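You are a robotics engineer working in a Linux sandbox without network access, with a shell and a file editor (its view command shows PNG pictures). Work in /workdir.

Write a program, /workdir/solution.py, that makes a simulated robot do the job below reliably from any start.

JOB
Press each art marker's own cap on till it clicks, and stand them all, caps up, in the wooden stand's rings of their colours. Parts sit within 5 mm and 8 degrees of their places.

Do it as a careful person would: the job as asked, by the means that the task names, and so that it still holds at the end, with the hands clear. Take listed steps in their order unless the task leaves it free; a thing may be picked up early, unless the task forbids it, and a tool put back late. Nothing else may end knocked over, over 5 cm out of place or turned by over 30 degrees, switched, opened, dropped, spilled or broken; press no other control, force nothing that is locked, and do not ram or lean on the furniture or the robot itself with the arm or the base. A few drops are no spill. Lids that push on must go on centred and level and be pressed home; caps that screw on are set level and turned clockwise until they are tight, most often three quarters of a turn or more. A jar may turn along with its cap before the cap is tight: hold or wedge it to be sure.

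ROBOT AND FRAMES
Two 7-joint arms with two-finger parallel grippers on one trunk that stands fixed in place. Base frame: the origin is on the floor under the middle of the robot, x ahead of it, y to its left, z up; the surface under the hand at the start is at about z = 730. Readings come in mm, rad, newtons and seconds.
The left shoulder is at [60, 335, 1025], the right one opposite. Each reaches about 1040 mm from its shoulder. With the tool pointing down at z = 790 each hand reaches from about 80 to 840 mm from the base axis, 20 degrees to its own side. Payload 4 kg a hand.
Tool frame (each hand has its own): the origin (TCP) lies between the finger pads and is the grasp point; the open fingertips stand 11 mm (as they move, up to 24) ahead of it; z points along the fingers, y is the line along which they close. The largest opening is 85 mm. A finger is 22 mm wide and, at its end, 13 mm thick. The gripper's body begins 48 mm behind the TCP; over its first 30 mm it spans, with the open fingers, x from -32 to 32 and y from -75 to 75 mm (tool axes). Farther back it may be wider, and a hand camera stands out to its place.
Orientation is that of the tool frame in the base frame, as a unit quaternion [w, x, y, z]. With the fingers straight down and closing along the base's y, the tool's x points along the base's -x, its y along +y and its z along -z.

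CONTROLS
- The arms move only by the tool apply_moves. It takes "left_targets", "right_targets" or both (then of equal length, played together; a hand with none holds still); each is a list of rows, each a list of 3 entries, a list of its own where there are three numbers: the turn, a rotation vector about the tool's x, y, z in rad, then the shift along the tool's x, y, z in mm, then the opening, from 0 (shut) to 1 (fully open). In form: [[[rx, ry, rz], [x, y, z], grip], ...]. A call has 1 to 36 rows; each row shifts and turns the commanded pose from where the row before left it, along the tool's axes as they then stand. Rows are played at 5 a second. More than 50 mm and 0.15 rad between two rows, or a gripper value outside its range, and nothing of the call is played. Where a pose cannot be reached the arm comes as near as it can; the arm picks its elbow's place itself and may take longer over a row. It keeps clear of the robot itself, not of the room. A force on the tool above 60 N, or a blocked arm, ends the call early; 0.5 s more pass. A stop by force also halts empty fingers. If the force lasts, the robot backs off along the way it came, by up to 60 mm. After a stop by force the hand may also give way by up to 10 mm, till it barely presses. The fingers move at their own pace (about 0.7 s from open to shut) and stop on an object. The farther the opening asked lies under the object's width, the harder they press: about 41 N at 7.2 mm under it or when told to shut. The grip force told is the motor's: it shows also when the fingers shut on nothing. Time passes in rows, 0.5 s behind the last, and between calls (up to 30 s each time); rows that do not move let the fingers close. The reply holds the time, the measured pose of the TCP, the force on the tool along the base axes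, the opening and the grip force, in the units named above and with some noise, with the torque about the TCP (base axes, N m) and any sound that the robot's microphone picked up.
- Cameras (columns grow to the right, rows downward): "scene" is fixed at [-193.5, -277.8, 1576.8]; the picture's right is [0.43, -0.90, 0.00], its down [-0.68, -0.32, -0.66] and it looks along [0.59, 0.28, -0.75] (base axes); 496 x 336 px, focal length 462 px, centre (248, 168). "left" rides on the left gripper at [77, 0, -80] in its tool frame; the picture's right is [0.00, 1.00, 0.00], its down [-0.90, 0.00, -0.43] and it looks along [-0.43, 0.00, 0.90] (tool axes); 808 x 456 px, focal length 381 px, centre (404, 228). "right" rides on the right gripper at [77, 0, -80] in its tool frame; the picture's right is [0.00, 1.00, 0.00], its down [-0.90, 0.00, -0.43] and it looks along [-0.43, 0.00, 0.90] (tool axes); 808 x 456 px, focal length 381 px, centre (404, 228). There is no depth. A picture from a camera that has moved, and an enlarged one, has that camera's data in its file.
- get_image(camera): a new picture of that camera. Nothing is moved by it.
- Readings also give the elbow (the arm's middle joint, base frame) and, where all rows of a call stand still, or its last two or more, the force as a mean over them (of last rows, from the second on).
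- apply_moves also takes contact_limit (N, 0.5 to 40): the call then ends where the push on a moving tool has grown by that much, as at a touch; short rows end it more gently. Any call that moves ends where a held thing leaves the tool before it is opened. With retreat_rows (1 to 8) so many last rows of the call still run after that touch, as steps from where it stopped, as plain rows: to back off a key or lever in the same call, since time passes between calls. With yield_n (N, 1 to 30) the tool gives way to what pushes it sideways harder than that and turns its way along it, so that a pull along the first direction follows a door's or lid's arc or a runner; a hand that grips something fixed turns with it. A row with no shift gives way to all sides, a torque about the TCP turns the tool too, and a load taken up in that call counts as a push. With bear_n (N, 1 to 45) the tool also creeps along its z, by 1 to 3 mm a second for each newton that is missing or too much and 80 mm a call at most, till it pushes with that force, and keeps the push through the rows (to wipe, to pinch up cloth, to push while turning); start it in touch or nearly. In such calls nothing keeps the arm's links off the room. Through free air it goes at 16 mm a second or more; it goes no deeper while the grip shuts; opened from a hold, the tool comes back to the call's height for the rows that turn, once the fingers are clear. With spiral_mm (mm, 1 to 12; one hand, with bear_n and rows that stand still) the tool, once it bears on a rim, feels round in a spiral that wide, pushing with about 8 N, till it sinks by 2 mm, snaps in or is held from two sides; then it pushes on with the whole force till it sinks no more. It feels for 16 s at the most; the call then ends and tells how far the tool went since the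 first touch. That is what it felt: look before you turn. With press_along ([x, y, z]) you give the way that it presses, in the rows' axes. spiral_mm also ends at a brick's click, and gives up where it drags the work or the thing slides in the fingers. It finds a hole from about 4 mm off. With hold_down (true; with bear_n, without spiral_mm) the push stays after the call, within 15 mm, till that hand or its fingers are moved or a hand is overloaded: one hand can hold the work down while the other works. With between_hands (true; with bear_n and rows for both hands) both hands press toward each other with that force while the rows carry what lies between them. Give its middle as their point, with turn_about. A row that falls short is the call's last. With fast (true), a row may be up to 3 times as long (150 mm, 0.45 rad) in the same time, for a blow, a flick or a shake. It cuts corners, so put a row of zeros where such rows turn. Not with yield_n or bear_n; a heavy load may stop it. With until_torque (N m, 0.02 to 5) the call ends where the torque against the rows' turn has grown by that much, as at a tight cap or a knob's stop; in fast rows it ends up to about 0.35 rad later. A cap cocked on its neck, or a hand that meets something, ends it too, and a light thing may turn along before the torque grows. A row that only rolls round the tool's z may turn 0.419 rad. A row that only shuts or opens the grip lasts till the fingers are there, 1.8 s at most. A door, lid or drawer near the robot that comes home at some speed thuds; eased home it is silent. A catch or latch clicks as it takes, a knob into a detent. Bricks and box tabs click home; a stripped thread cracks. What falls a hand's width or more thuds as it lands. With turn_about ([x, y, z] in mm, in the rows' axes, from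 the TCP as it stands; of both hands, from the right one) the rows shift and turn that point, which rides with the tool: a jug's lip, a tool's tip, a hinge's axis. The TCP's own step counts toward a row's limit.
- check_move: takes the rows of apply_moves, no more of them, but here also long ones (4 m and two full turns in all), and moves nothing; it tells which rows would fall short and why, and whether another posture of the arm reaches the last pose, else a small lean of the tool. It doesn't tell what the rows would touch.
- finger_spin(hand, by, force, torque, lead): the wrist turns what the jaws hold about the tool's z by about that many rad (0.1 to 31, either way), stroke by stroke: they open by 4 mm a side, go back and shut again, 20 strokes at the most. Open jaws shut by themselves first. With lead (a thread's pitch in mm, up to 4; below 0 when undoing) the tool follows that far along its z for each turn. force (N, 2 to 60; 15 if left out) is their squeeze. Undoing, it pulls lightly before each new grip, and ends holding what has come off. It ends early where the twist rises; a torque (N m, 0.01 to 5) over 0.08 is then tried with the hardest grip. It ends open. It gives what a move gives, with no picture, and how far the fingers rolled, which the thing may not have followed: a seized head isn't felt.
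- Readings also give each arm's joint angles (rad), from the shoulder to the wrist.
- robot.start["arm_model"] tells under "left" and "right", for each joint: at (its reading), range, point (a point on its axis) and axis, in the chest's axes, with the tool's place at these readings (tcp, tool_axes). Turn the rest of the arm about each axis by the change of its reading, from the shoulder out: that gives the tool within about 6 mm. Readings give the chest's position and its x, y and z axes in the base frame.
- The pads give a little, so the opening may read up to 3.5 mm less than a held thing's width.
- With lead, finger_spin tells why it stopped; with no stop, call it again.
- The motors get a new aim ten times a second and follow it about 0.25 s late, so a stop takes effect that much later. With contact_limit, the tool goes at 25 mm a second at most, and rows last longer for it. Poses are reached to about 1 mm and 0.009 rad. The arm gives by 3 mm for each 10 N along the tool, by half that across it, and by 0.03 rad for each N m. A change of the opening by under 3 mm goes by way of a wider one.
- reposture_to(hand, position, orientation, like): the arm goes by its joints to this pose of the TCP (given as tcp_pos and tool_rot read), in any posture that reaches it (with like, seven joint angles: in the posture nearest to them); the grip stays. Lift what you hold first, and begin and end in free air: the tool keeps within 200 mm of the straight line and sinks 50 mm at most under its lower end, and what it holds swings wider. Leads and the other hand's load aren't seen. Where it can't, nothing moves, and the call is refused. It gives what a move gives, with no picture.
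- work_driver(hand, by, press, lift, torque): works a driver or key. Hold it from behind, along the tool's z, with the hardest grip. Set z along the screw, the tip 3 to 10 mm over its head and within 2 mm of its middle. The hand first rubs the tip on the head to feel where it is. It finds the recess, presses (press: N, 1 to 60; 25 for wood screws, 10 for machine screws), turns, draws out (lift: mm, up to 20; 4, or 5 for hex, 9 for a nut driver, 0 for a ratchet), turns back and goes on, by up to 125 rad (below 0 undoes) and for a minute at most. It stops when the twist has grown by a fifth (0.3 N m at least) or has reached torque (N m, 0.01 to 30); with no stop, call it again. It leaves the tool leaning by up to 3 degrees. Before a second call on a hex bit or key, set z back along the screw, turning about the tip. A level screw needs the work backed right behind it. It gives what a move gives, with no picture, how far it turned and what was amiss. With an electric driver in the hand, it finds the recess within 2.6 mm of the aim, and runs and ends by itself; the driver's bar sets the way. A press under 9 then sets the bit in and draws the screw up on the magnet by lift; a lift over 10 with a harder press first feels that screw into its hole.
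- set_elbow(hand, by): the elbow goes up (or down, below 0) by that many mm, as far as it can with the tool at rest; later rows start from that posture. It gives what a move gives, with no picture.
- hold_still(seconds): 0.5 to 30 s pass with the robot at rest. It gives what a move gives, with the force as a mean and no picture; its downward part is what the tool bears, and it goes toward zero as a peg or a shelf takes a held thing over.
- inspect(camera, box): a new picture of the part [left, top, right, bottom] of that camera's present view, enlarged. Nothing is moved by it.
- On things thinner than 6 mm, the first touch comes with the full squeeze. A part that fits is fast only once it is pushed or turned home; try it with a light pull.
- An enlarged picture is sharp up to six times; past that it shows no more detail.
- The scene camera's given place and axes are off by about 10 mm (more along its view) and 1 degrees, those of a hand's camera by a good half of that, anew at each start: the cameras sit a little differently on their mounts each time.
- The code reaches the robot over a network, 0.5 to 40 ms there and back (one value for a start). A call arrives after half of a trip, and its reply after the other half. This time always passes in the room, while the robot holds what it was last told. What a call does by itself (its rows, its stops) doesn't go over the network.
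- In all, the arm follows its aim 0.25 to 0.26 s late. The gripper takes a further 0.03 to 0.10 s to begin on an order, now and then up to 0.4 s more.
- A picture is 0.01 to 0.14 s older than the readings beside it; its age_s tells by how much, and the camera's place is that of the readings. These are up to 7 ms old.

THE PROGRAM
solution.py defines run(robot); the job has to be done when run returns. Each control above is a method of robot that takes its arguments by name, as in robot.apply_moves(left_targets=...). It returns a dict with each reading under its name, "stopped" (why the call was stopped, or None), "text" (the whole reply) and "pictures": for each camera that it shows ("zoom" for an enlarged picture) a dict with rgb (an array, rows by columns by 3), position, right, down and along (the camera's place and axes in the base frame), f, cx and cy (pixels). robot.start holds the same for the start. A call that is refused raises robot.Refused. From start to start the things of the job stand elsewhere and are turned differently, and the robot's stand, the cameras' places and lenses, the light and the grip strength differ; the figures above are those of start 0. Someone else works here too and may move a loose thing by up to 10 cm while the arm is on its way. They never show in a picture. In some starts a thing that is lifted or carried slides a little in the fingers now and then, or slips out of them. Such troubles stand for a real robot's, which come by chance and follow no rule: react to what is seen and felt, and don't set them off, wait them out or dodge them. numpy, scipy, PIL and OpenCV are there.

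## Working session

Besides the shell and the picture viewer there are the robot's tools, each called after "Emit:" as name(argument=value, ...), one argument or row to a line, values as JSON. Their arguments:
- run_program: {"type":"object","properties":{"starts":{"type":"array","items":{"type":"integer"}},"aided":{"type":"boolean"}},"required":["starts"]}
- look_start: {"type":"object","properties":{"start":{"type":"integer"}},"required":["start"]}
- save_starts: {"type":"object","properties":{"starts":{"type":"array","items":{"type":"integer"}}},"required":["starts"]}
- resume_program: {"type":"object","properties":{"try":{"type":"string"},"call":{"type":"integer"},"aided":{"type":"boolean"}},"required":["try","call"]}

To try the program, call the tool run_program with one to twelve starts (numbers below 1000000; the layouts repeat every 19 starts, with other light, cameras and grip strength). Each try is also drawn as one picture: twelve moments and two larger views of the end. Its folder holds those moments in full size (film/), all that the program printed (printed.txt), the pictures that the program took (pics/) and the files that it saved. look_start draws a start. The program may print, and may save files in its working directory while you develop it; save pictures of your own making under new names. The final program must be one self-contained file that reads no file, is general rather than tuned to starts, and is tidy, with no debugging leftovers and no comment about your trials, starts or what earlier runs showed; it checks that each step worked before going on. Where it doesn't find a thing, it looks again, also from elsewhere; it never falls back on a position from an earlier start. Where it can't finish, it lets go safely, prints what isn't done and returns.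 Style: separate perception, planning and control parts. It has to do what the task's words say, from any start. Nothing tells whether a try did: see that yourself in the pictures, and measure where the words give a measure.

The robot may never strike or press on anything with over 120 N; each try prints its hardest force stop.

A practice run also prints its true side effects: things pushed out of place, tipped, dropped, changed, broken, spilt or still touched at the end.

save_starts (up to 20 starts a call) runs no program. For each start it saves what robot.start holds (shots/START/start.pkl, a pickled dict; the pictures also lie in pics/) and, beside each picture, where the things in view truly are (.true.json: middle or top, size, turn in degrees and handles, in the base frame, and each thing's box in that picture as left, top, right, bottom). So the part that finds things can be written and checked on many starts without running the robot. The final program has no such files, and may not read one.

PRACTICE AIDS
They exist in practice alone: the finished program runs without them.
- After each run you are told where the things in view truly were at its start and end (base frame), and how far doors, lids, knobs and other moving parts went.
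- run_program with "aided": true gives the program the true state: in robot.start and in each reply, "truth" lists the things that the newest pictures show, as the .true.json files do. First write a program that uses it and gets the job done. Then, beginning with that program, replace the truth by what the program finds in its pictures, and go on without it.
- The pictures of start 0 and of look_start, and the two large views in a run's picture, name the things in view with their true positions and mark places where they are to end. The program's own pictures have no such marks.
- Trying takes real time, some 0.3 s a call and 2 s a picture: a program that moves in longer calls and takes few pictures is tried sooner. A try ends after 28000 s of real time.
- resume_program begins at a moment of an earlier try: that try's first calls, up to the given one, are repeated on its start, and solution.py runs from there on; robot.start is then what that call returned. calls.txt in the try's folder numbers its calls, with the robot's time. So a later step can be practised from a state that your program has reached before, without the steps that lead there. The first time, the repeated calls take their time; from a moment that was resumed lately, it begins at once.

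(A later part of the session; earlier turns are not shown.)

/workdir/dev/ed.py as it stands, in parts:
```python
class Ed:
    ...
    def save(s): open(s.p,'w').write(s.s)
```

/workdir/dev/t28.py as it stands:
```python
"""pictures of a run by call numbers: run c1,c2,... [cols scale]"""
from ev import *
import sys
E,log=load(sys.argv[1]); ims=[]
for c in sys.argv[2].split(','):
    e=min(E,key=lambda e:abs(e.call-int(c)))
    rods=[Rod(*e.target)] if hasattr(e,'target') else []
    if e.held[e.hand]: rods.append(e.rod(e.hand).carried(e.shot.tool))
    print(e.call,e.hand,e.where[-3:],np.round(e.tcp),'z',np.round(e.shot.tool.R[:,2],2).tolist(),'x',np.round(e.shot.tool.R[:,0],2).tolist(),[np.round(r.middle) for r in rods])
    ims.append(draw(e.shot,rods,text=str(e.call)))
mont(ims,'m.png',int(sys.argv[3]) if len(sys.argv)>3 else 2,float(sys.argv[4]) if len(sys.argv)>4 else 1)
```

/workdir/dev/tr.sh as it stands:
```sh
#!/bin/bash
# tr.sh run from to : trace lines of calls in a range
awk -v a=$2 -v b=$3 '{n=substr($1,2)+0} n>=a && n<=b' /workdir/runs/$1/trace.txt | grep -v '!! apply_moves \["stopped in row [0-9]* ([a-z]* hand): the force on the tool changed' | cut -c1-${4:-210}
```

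View /workdir/dev/m.png

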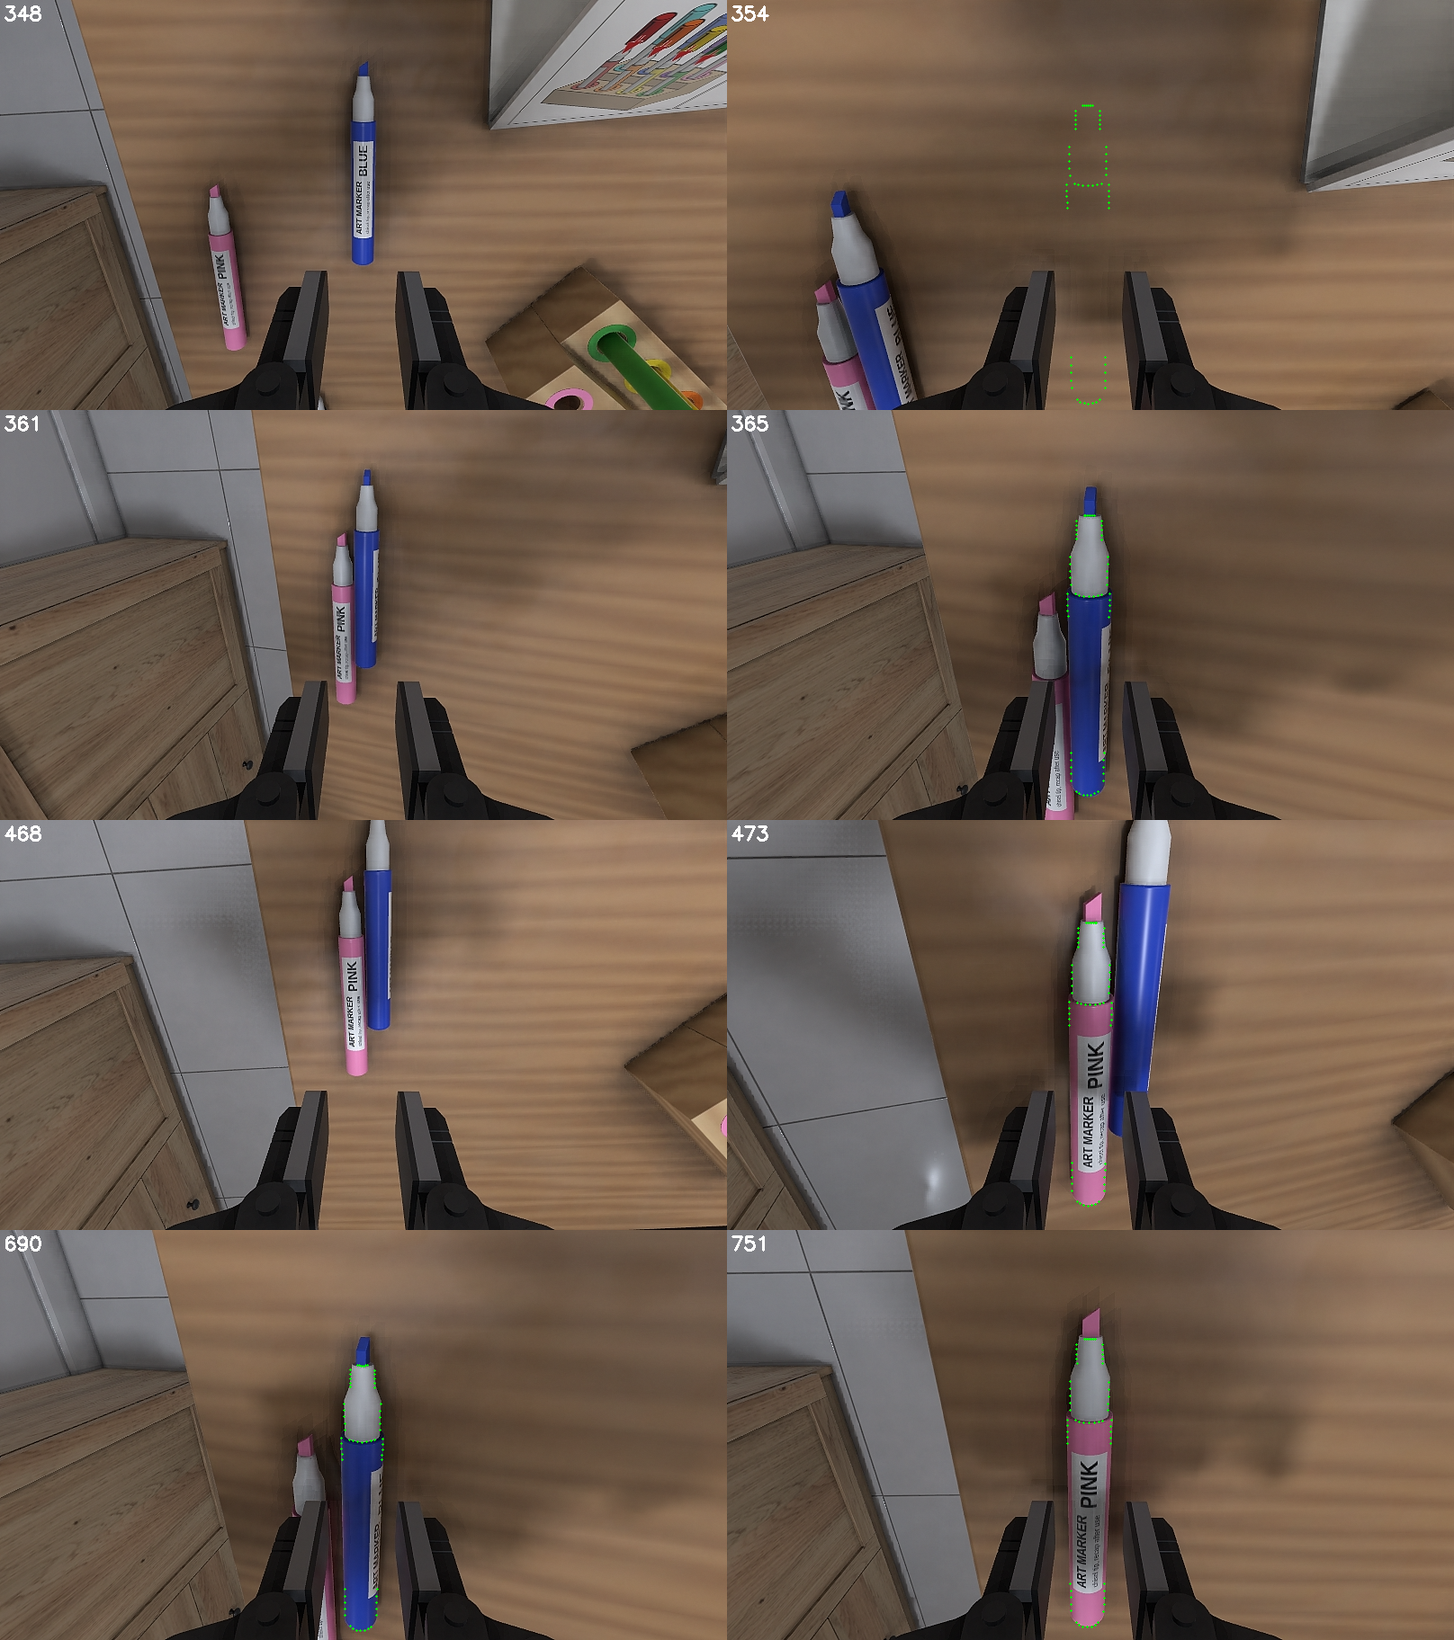

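```bash
cd /workdir/dev; ./tr.sh 014_start42 440 580 190; python t28.py 014_start42 456,466,487,509,512,532,554,558 2 0.9
```

```text
[445]    feel right True went 24.0 of 27.0 z 756.2 F [ 0.  -0.5  1.2] tip None
[448]    held cap mid [-0.9  0.1 17.8] d [ 0.2 -0.2  0.5] daxis [ 0.   1.4 -0.4] score 1.00
[448] > press_cap t=732 sw 30 23
[454]    held marker mid [ 2.3 -0.1 17.3] d [ 0.3 -0.1 -0.3] daxis [0.1 0.3 0.3] score 0.59
[455]    held cap mid [-0.8 -0.1 17.6] d [ 0.1 -0.2 -0.2] daxis [-0.   0.2  0.3] score 0.96
[455]    offered dnib [-2.  -0.4 -0.4] score 0.47
[456]    !! apply_moves ['heard: thud']
[457]    !! apply_moves ['stopped in row 2 (right hand): the held thing left the tool; the commanded pose is now the measured one']
[457] MISHAP press_cap a move ended early: stopped in row 2 (right hand): the held thing left the tool; the commanded pose is now the measured one
[458] > fetch purple cap t=752 sw 33 44
[458] > search purple cap t=752 sw 33 44
[467] > lay_down left t=769 sw 27 43
[476]    feel left True went 46.1 of 70.0 z 755.8 F [ 0.4 -0.1  0.8] tip [271.1 270.8 738.4]
[484] > search purple cap t=798 sw 46 29
[512]    lying purple cap NOT SEEN
[513] MISHAP fetch the cap was no longer in its place
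[513] > fetch purple marker t=840 sw 26 30
[522]    feel left True went 23.8 of 27.0 z 757.0 F [ 0.7 -0.4  0.8] tip None
[525]    held marker mid [ 2.2  0.1 19.5] d [ 0.3  1.  -0.4] daxis [ 0.  -0.3 -0.1] score 0.82
[525] > fetch purple cap t=854 sw 26 30
[532]    lying purple cap NOT SEEN
[533] MISHAP fetch the cap was no longer in its place
[533] > fetch purple cap t=865 sw 26 30
[539]    lying purple cap NOT SEEN
[540] MISHAP fetch the cap was no longer in its place
[540] > fetch purple cap t=872 sw 26 30
[546]    lying purple cap NOT SEEN
[547] MISHAP fetch the cap was no longer in its place
[547] > fetch purple cap t=880 sw 26 30
[555]    feel right True went 24.3 of 27.0 z 756.1 F [-0.4  0.2 -0.4] tip None
[558]    held cap mid [4.  0.2 8.3] d [  4.1   1.  -11. ] daxis [ -0.1 -20.4  -0.4] score 0.61
[558] > lay_down right t=893 sw 26 30
[567]    feel right True went 44.9 of 70.0 z 755.6 F [-0.4  0.   0.8] tip [ 389.1 -167.   747. ]
[569] MISHAP fetch the cap had slid in the right hand
[569] > lay_down left t=914 sw 26 21
[578]    feel left True went 46.9 of 70.0 z 757.5 F [-0.1 -0.1  1.6] tip [273.3 269.1 738.3]
[580] > finish pink t=931 sw 23 21
[580] > fetch pink marker t=931 sw 23 21
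455 right ['press_cap', 'try_cap', 'check_hold'] [ 319. -240.  933.] z [-0.2, 0.78, -0.6] x [0.68, 0.55, 0.49] [array([ 315., -227.,  922.])]
467 right ['fetch', 'pick_up', 'approach'] [ 299. -281.  878.] z [-0.33, -0.1, -0.94] x [0.9, 0.27, -0.34] []
484 left ['fetch', 'pick_up', 'approach'] [ 227. -288.  884.] z [0.11, -0.06, -0.99] x [0.29, -0.95, 0.09] []
508 right ['fetch', 'pick_up', 'approach'] [ 274. -251.  874.] z [-0.21, -0.37, -0.91] x [0.43, 0.8, -0.42] []
512 right ['fetch', 'pick_up', 'grip'] [ 254. -289.  778.] z [-0.19, -0.38, -0.91] x [0.4, 0.81, -0.43] [array([ 246., -305.,  739.])]
532 right ['fetch', 'pick_up', 'grip'] [ 255. -288.  778.] z [-0.19, -0.38, -0.9] x [0.39, 0.82, -0.43] [array([ 247., -305.,  739.])]
554 right ['fetch', 'pick_up', 'grip'] [ 254. -289.  778.] z [-0.17, -0.39, -0.91] x [0.37, 0.83, -0.42] [array([ 246., -305.,  739.])]
558 right ['next_step', 'fetch', 'check_hold'] [ 273. -247.  873.] z [-0.17, -0.39, -0.9] x [0.37, 0.83, -0.43] [array([ 269., -254.,  855.])]
```

View /workdir/dev/m.png

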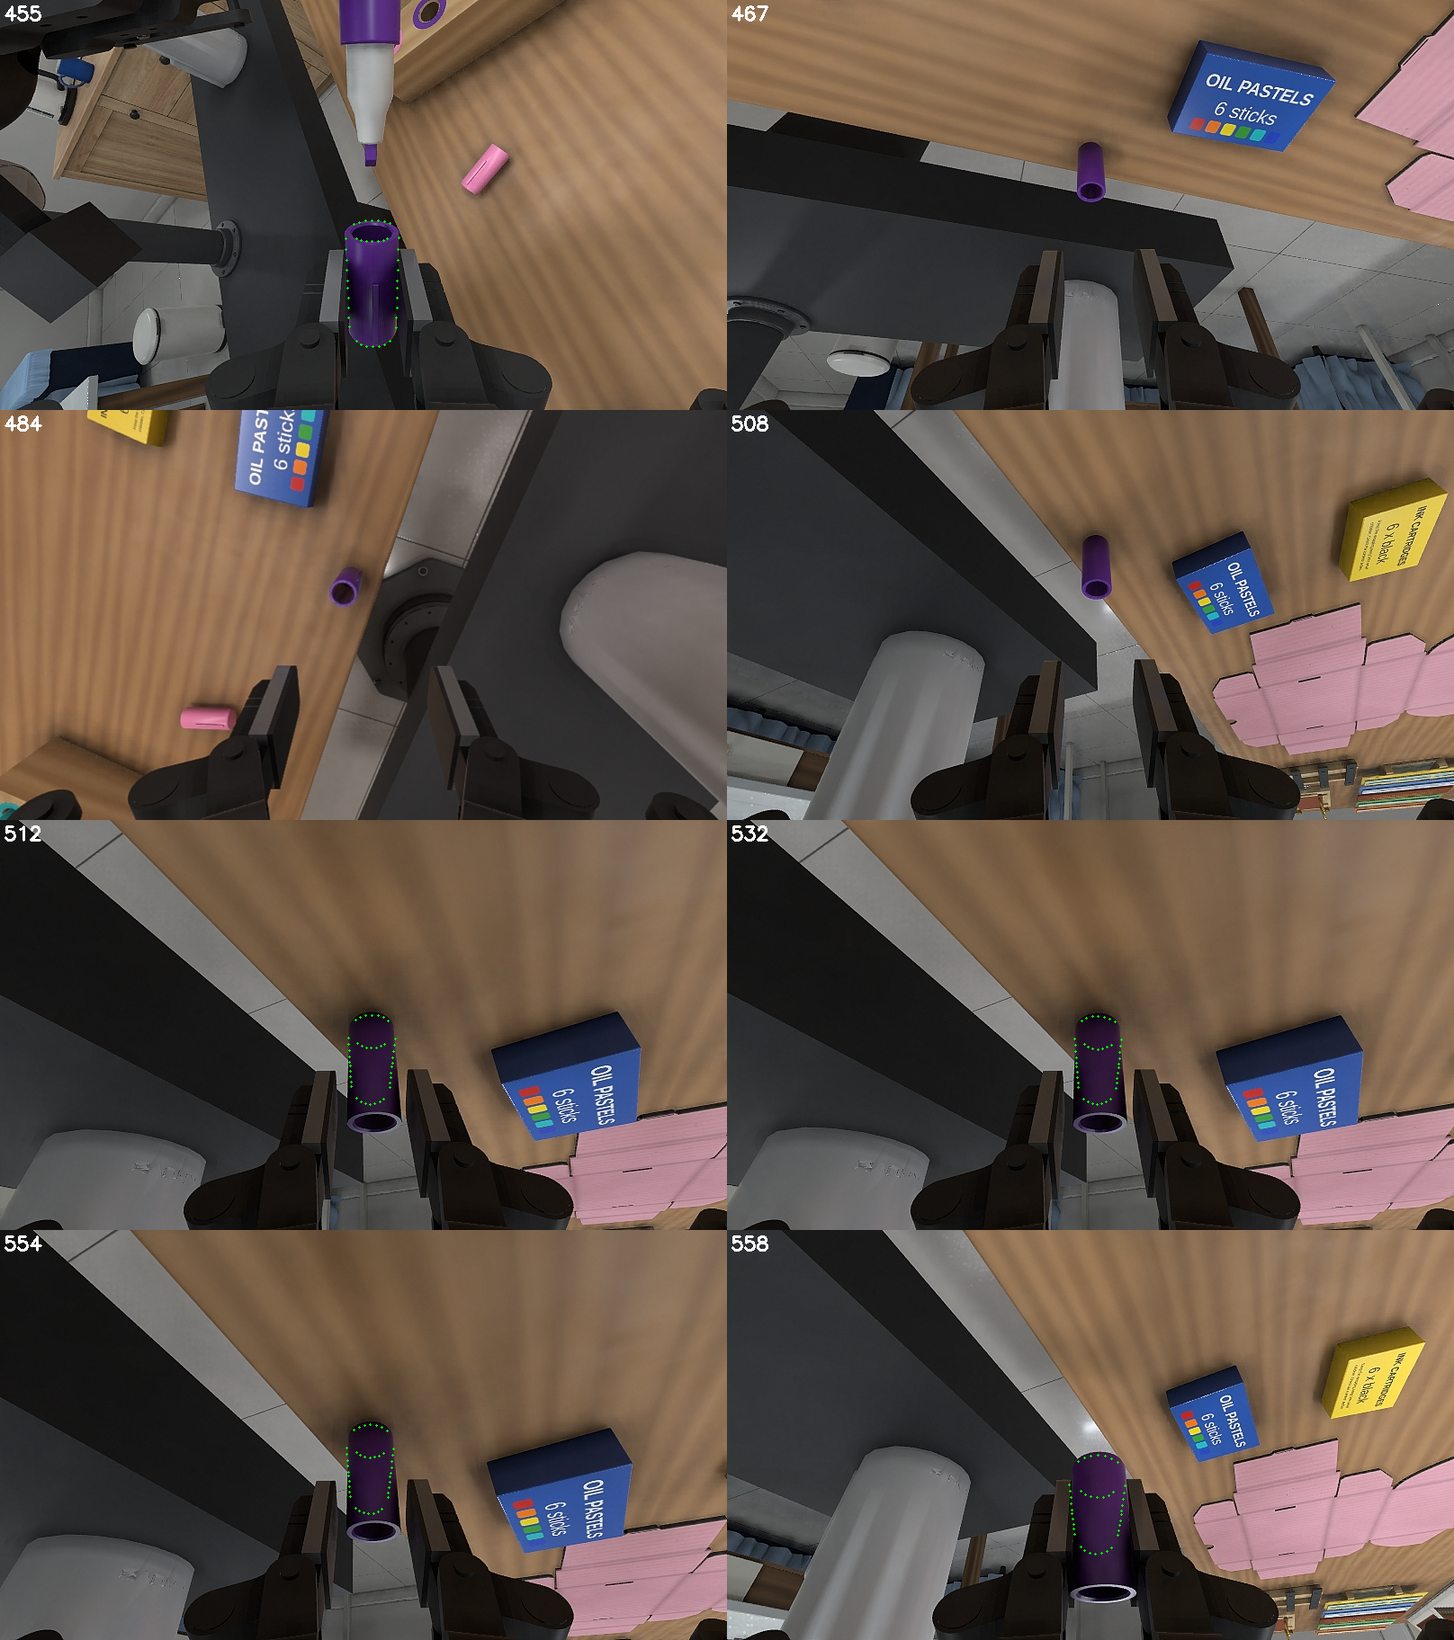

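```bash
cd /workdir/dev; ./tr.sh 014_start42 926 985 250 | head -50; python t28.py 014_start42 929,933,937,941,951,957,962,970 2 0.8
```

```text
[926] MISHAP fetch the cap was no longer in its place
[926] > fetch purple cap t=1404 sw 15 37
[934]    feel right True went 24.4 of 27.0 z 753.8 F [ 0.2 -0.3 -0.1] tip None
[937]    held cap mid [-5.  -0.2 14.4] d [-4.2 -0.3 -0.9] daxis [ 0.  -2.6  0.2] score 0.58
[937] > lay_down right t=1417 sw 15 36
[946]    feel right True went 46.3 of 70.0 z 754.7 F [-0.4  0.2  0.8] tip [ 388.  -168.9  740.1]
[948] > fetch purple cap t=1440 sw 15 79
[957]    !! apply_moves ['stops so far: 1, the hardest at 62 N', 'stopped in row 2 (right hand): the force on the tool passed its limit at 62 N (the readings are from after the stop); the commanded pose is now the measured one']
[958]    !! apply_moves ['stops so far: 1, the hardest at 62 N']
[958] MISHAP fetch a move ended early: stopped in row 2 (right hand): the force on the tool passed its limit at 62 N (the readings are from after the stop); the commanded pose is now the measured one
[958] > fetch purple cap t=1459 sw 15 30
[959]    !! apply_moves ['stops so far: 1, the hardest at 62 N']
[960]    !! apply_moves ['stops so far: 1, the hardest at 62 N']
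[962]    !! apply_moves ['stops so far: 1, the hardest at 62 N']
[963]    !! apply_moves ['stops so far: 1, the hardest at 62 N']
[965]    !! apply_moves ['stops so far: 1, the hardest at 62 N']
[966]    !! apply_moves ['stops so far: 1, the hardest at 62 N']
[967]    !! apply_moves ['stops so far: 1, the hardest at 62 N']
[968]    !! apply_moves ['stops so far: 1, the hardest at 62 N']
[969]    !! apply_moves ['stops so far: 1, the hardest at 62 N']
[971]    !! apply_moves ['stops so far: 1, the hardest at 62 N', "stopped in row 10 (right hand): the force on the tool changed by as much as was asked; the commanded pose now lies on the row's line, as far along as the tool got"]
[971]    feel right True went 24.8 of 27.0 z 756.3 F [-0.3 -0.1  1. ] tip None
[972]    !! apply_moves ['stops so far: 1, the hardest at 62 N']
[973]    !! apply_moves ['stops so far: 1, the hardest at 62 N']
[974]    held cap mid [ 0.9 -1.1  9.4] d [ 1.3  0.3 -8.3] daxis [ 0.  -9.6  0.3] score 0.60
[974] > lay_down right t=1478 sw 15 38
[975]    !! apply_moves ['stops so far: 1, the hardest at 62 N']
[976]    !! apply_moves ['stops so far: 1, the hardest at 62 N']
[978]    !! apply_moves ['stops so far: 1, the hardest at 62 N']
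[979]    !! apply_moves ['stops so far: 1, the hardest at 62 N']
[981]    !! apply_moves ['stops so far: 1, the hardest at 62 N']
[982]    !! apply_moves ['stops so far: 1, the hardest at 62 N']
[983]    !! apply_moves ['stops so far: 1, the hardest at 62 N', "stopped in row 16 (right hand): the force on the tool changed by as much as was asked; the commanded pose now lies on the row's line, as far along as the tool got"]
[983]    feel right True went 42.3 of 70.0 z 755.1 F [ 0.5  0.4 -0.1] tip [ 399.  -161.6  747.5]
[984]    !! apply_moves ['stops so far: 1, the hardest at 62 N']
[985]    !! apply_moves ['stops so far: 1, the hardest at 62 N']
[985] MISHAP fetch the cap had slid in the right hand
[985] > lay_down left t=1497 sw 16 26
929 right ['fetch', 'pick_up', 'approach'] [ 437. -168.  885.] z [-0.0, 0.0, -1.0] x [0.99, -0.13, -0.0] []
933 right ['fetch', 'pick_up', 'grip'] [ 427. -169.  778.] z [-0.0, 0.0, -1.0] x [1.0, -0.09, -0.0] [array([ 426., -169.,  739.])]
937 right ['next_step', 'fetch', 'check_hold'] [ 427. -168.  883.] z [-0.0, 0.0, -1.0] x [1.0, -0.08, -0.0] [array([ 426., -168.,  868.])]
940 right ['fetch', 'lay_down', 'view'] [ 446. -109. 1012.] z [0.0, 0.0, -1.0] x [1.0, -0.0, 0.0] [array([ 441., -108.,  997.])]
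951 right ['fetch', 'pick_up', 'approach'] [ 398. -155.  884.] z [0.09, -0.09, -0.99] x [1.0, 0.01, 0.09] []
954 right ['fetch', 'pick_up', 'approach'] [ 383. -158.  885.] z [0.03, -0.08, -1.0] x [0.93, 0.37, 0.0] []
961 right ['fetch', 'pick_up', 'approach'] [ 375. -154.  885.] z [0.11, -0.14, -0.98] x [0.78, 0.63, -0.0] []
970 right ['fetch', 'pick_up', 'grip'] [ 390. -172.  781.] z [0.06, -0.1, -0.99] x [0.29, 0.95, -0.08] [array([ 392., -176.,  739.])]
```

View /workdir/dev/m.png

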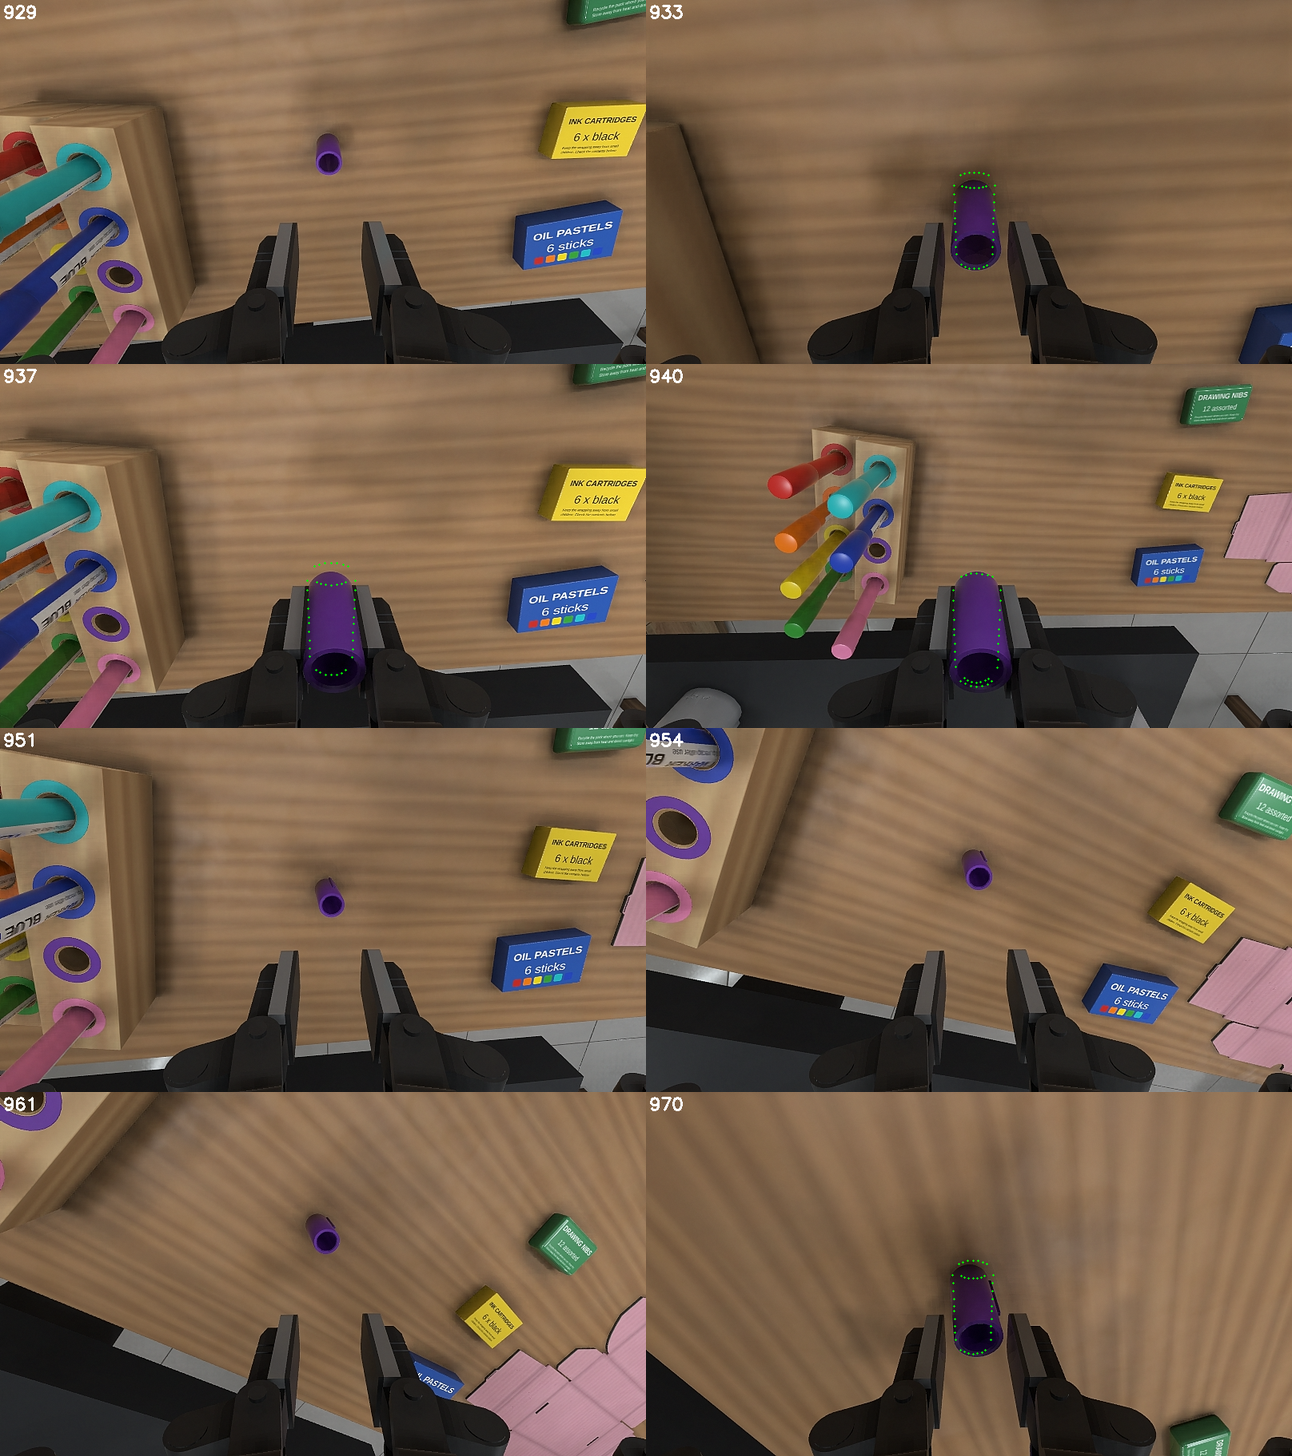

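```bash
cd /workdir/dev; for r in 37 33 34; do echo == $r; grep -B7 -A3 "MISHAP \(hand_over\|stand_up\)" ../runs/014_start$r/trace.txt | grep -v "force on the tool changed" | cut -c1-170 | head -42; done
```

```text
== 37
[539]    held marker mid [ 2.3  0.  18.4] d [-0.3 -0.1  0.5] daxis [-0.  -0.   0.4] score 0.85
[540]    held cap mid [ 0.5 -0.1 18.5] d [-0.1 -0.1  0.2] daxis [-0.  -0.2  0.1] score 0.89
[540]    offered dnib [-1.4  0.8  0.4] score 0.38
[543]    feel right True went 44.8 of 55.0 z 961.9 F [ 0.5 -0.8 -1. ] tip [ 398.  -184.1  941.8]
[545] > hand_over t=900 sw 34 56
[549]    held capped marker mid [16.6  0.3  9.4] d [11.7 -0.2 -8.6] daxis [ 0.   2.1 -0.2] score 0.27
[549] MISHAP hand_over the capped marker had slid in the left hand
[549] > hand_over t=908 sw 72 19
[554]    held capped marker NOT SEEN
[559]    feel right True went 28.0 of 32.0 z 1025.8 F [-1.  -0.6 -1.3] tip None
[561] MISHAP hand_over the right hand did not get hold of the marker
[561] > hand_over t=926 sw 69 50
[565]    held capped marker NOT SEEN
[568]    feel right True went 25.7 of 32.0 z 1028.0 F [-0.1 -0.6  0.5] tip None
[570] MISHAP hand_over the right hand did not get hold of the marker
[570] > hand_over t=940 sw 69 47
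[574]    held capped marker NOT SEEN
[577]    feel right False went 32.5 of 32.0 z 1022.7 F [-0.5 -1.3 -0.4] tip None
[580] > stand_up t=955 sw 77 43
[588]    held capped marker mid [ 4.2  2.2 86.7] d [ 1.6  5.9 11. ] daxis [-0.7 -0.   0.1] score 0.19
[588] MISHAP stand_up the capped marker had slid in the right hand
[588] > stand_up t=972 sw 33 66
[591]    held capped marker mid [ 3.3  2.2 87.3] d [-0.9  0.   0.6] daxis [ 0.  -0.5  0. ] score 0.24
[591] > hand_back t=978 sw 33 56
[597]    feel left False went 61.7 of 60.0 z 971.4 F [ 0.1 -0.2 -0.7] tip None
[600] MISHAP stand_up the marker hung badly in the fingers
[600] > hand_over t=1001 sw 56 47
[604]    held capped marker NOT SEEN
[606]    feel right False went 33.3 of 32.0 z 1026.9 F [-0.2 -0.2 -0.2] tip None
== 33
[318]    feel right True went 44.9 of 55.0 z 959.9 F [ 0.7 -0.4  0. ] tip [ 446.6 -221.3  940.8]
[320] > hand_over t=548 sw 60 53
[324]    held capped marker mid [ 4.1 -0.1 19.9] d [ 1.7 -0.1  0.5] daxis [-0.  -1.7  0.1] score 0.68
[326]    feel right False went 32.8 of 32.0 z 1025.0 F [-0.3 -1.1  0.1] tip None
[329] > stand_up t=564 sw 102 27
[335]    held capped marker mid [-11.3   0.5  66.1] d [-15.2  -0.5  -8.7] daxis [ -0.6 -13.3  -0. ] score 0.25
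[335] MISHAP stand_up the capped marker had slid in the right hand
[335] > stand_up t=577 sw 29 39
[338]    held capped marker mid [-12.7   1.3  80.5] d [-1.4  0.9 14.4] daxis [-0.8 -3.5 -0.1] score 0.29
[338] MISHAP stand_up the capped marker had slid in the right hand
[338] > stand_up t=581 sw 29 44
[341]    held capped marker mid [-12.9   1.3  81. ] d [-0.3  0.   0.5] daxis [0.  0.2 0. ] score 0.26
== 34
[195]    feel right True went 47.3 of 55.0 z 967.9 F [ 0.1 -0.4 -0.6] tip [ 438.  -232.6  948.7]
[197] > hand_over t=331 sw 48 46
[201]    held capped marker mid [14.9  0.1 20.5] d [1.2 0.1 2.2] daxis [-0.  -0.9  0. ] score 0.83
[205]    feel right False went 32.5 of 32.0 z 1023.6 F [-0.3  0.1 -0.6] tip None
[208] > stand_up t=349 sw 86 24
[213]    held capped marker mid [-30.7   1.3  59.6] d [-36.2  -0.3 -15.1] daxis [ -1.5 -27.3  -0.2] score 0.12
[213] MISHAP stand_up the capped marker had slid in the right hand
[213] > stand_up t=360 sw 44 36
[216]    held capped marker mid [-30.4   2.3  75.3] d [ 0.3  1.  15.7] daxis [-1.2 -7.3 -0.4] score 0.21
[216] MISHAP stand_up the capped marker had slid in the right hand
[216] > stand_up t=365 sw 44 43
[219]    held capped marker mid [-33.2   1.8  79.1] d [-2.8 -0.6  3.8] daxis [0.6 0.5 0.3] score 0.19
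[219] > hand_back t=369 sw 43 46
[225]    feel left False went 61.2 of 60.0 z 973.1 F [-0.1  0.7 -1.2] tip None
[228] MISHAP stand_up the marker hung badly in the fingers
[228] > hand_over t=390 sw 78 64
[230]    held capped marker mid [ 8.1  0.1 20.3] d [-0.6  0.2  2.4] daxis [0.  1.4 0.3] score 0.95
[233]    feel right False went 31.4 of 32.0 z 1026.8 F [ 0.   0.3 -0.2] tip None
```

```bash
cd /workdir/dev; python t28.py 014_start37 539,549,554,588,591,604,613 2 0.9; cp m.png m2.png; python t28.py 014_start33 335,338,341,343 2 0.9;  cp m.png m3.png; python t28.py 014_start34 213,216,219,230 2 0.9; python - <<'E'
from PIL import Image
a,b=Image.open('m3.png'),Image.open('m.png'); W=Image.new('RGB',(a.width,a.height+b.height)); W.paste(a,(0,0)); W.paste(b,(0,a.height)); W.save('m.png')
E
```

```text
539 left ['press_cap', 'try_cap', 'check_hold'] [ 433. -136.  985.] z [0.65, -0.35, -0.67] x [-0.72, -0.57, -0.4] [array([ 442., -144.,  972.])]
549 left ['next_step', 'hand_over', 'check_hold'] [ 433. -123.  976.] z [-0.01, -0.82, -0.58] x [-0.12, -0.57, 0.81] [array([ 431., -140.,  969.])]
554 left ['next_step', 'hand_over', 'check_hold'] [ 433. -126.  958.] z [-0.01, -0.8, -0.6] x [-0.13, -0.6, 0.79] [array([ 431., -144.,  966.])]
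588 right ['stand_up', 'bring_over_ring', 'check_hold'] [ 414.  189. 1066.] z [0.08, 0.01, -1.0] x [-0.98, -0.17, -0.08] [array([418., 186., 991.])]
591 right ['stand_up', 'bring_over_ring', 'check_hold'] [ 371.  114. 1076.] z [0.04, -0.08, -1.0] x [-0.64, 0.76, -0.09] [array([373., 112., 989.])]
604 left ['next_step', 'hand_over', 'check_hold'] [ 434. -123.  973.] z [0.01, -0.77, -0.64] x [-0.14, -0.64, 0.76] [array([ 432., -140.,  970.])]
614 right ['stand_up', 'bring_over_ring', 'check_hold'] [ 386.   98. 1066.] z [0.07, -0.06, -1.0] x [-0.7, 0.71, -0.09] [array([388.,  96., 991.])]
335 right ['stand_up', 'bring_over_ring', 'check_hold'] [ 559.   14. 1065.] z [0.07, -0.05, -1.0] x [-0.08, 1.0, -0.05] [array([565.,  15., 990.])]
338 right ['stand_up', 'bring_over_ring', 'check_hold'] [ 568.   18. 1058.] z [-0.02, 0.15, -0.99] x [-0.08, 0.99, 0.15] [array([568.,  17., 991.])]
341 right ['stand_up', 'bring_over_ring', 'check_hold'] [ 569.   -3. 1072.] z [-0.02, 0.21, -0.98] x [0.0, 0.98, 0.21] [array([569.,   2., 990.])]
343 right ['attempt', 'next_step', 'stand_up'] [570.  12. 970.] z [-0.02, 0.2, -0.98] x [0.0, 0.98, 0.2] [array([570.,  15., 888.])]
213 right ['stand_up', 'bring_over_ring', 'check_hold'] [ 550.  -67. 1064.] z [0.01, -0.09, -1.0] x [-0.0, 1.0, -0.09] [array([553., -68., 989.])]
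216 right ['stand_up', 'bring_over_ring', 'check_hold'] [ 552.  -79. 1056.] z [-0.02, 0.4, -0.92] x [0.01, 0.92, 0.4] [array([551., -84., 990.])]
219 right ['stand_up', 'bring_over_ring', 'check_hold'] [ 552. -110. 1070.] z [-0.04, 0.51, -0.86] x [0.02, 0.86, 0.51] [array([551., -98., 990.])]
230 left ['next_step', 'hand_over', 'check_hold'] [ 473. -173.  974.] z [-0.0, -0.77, -0.64] x [-0.13, -0.64, 0.76] [array([ 472., -192.,  969.])]
```

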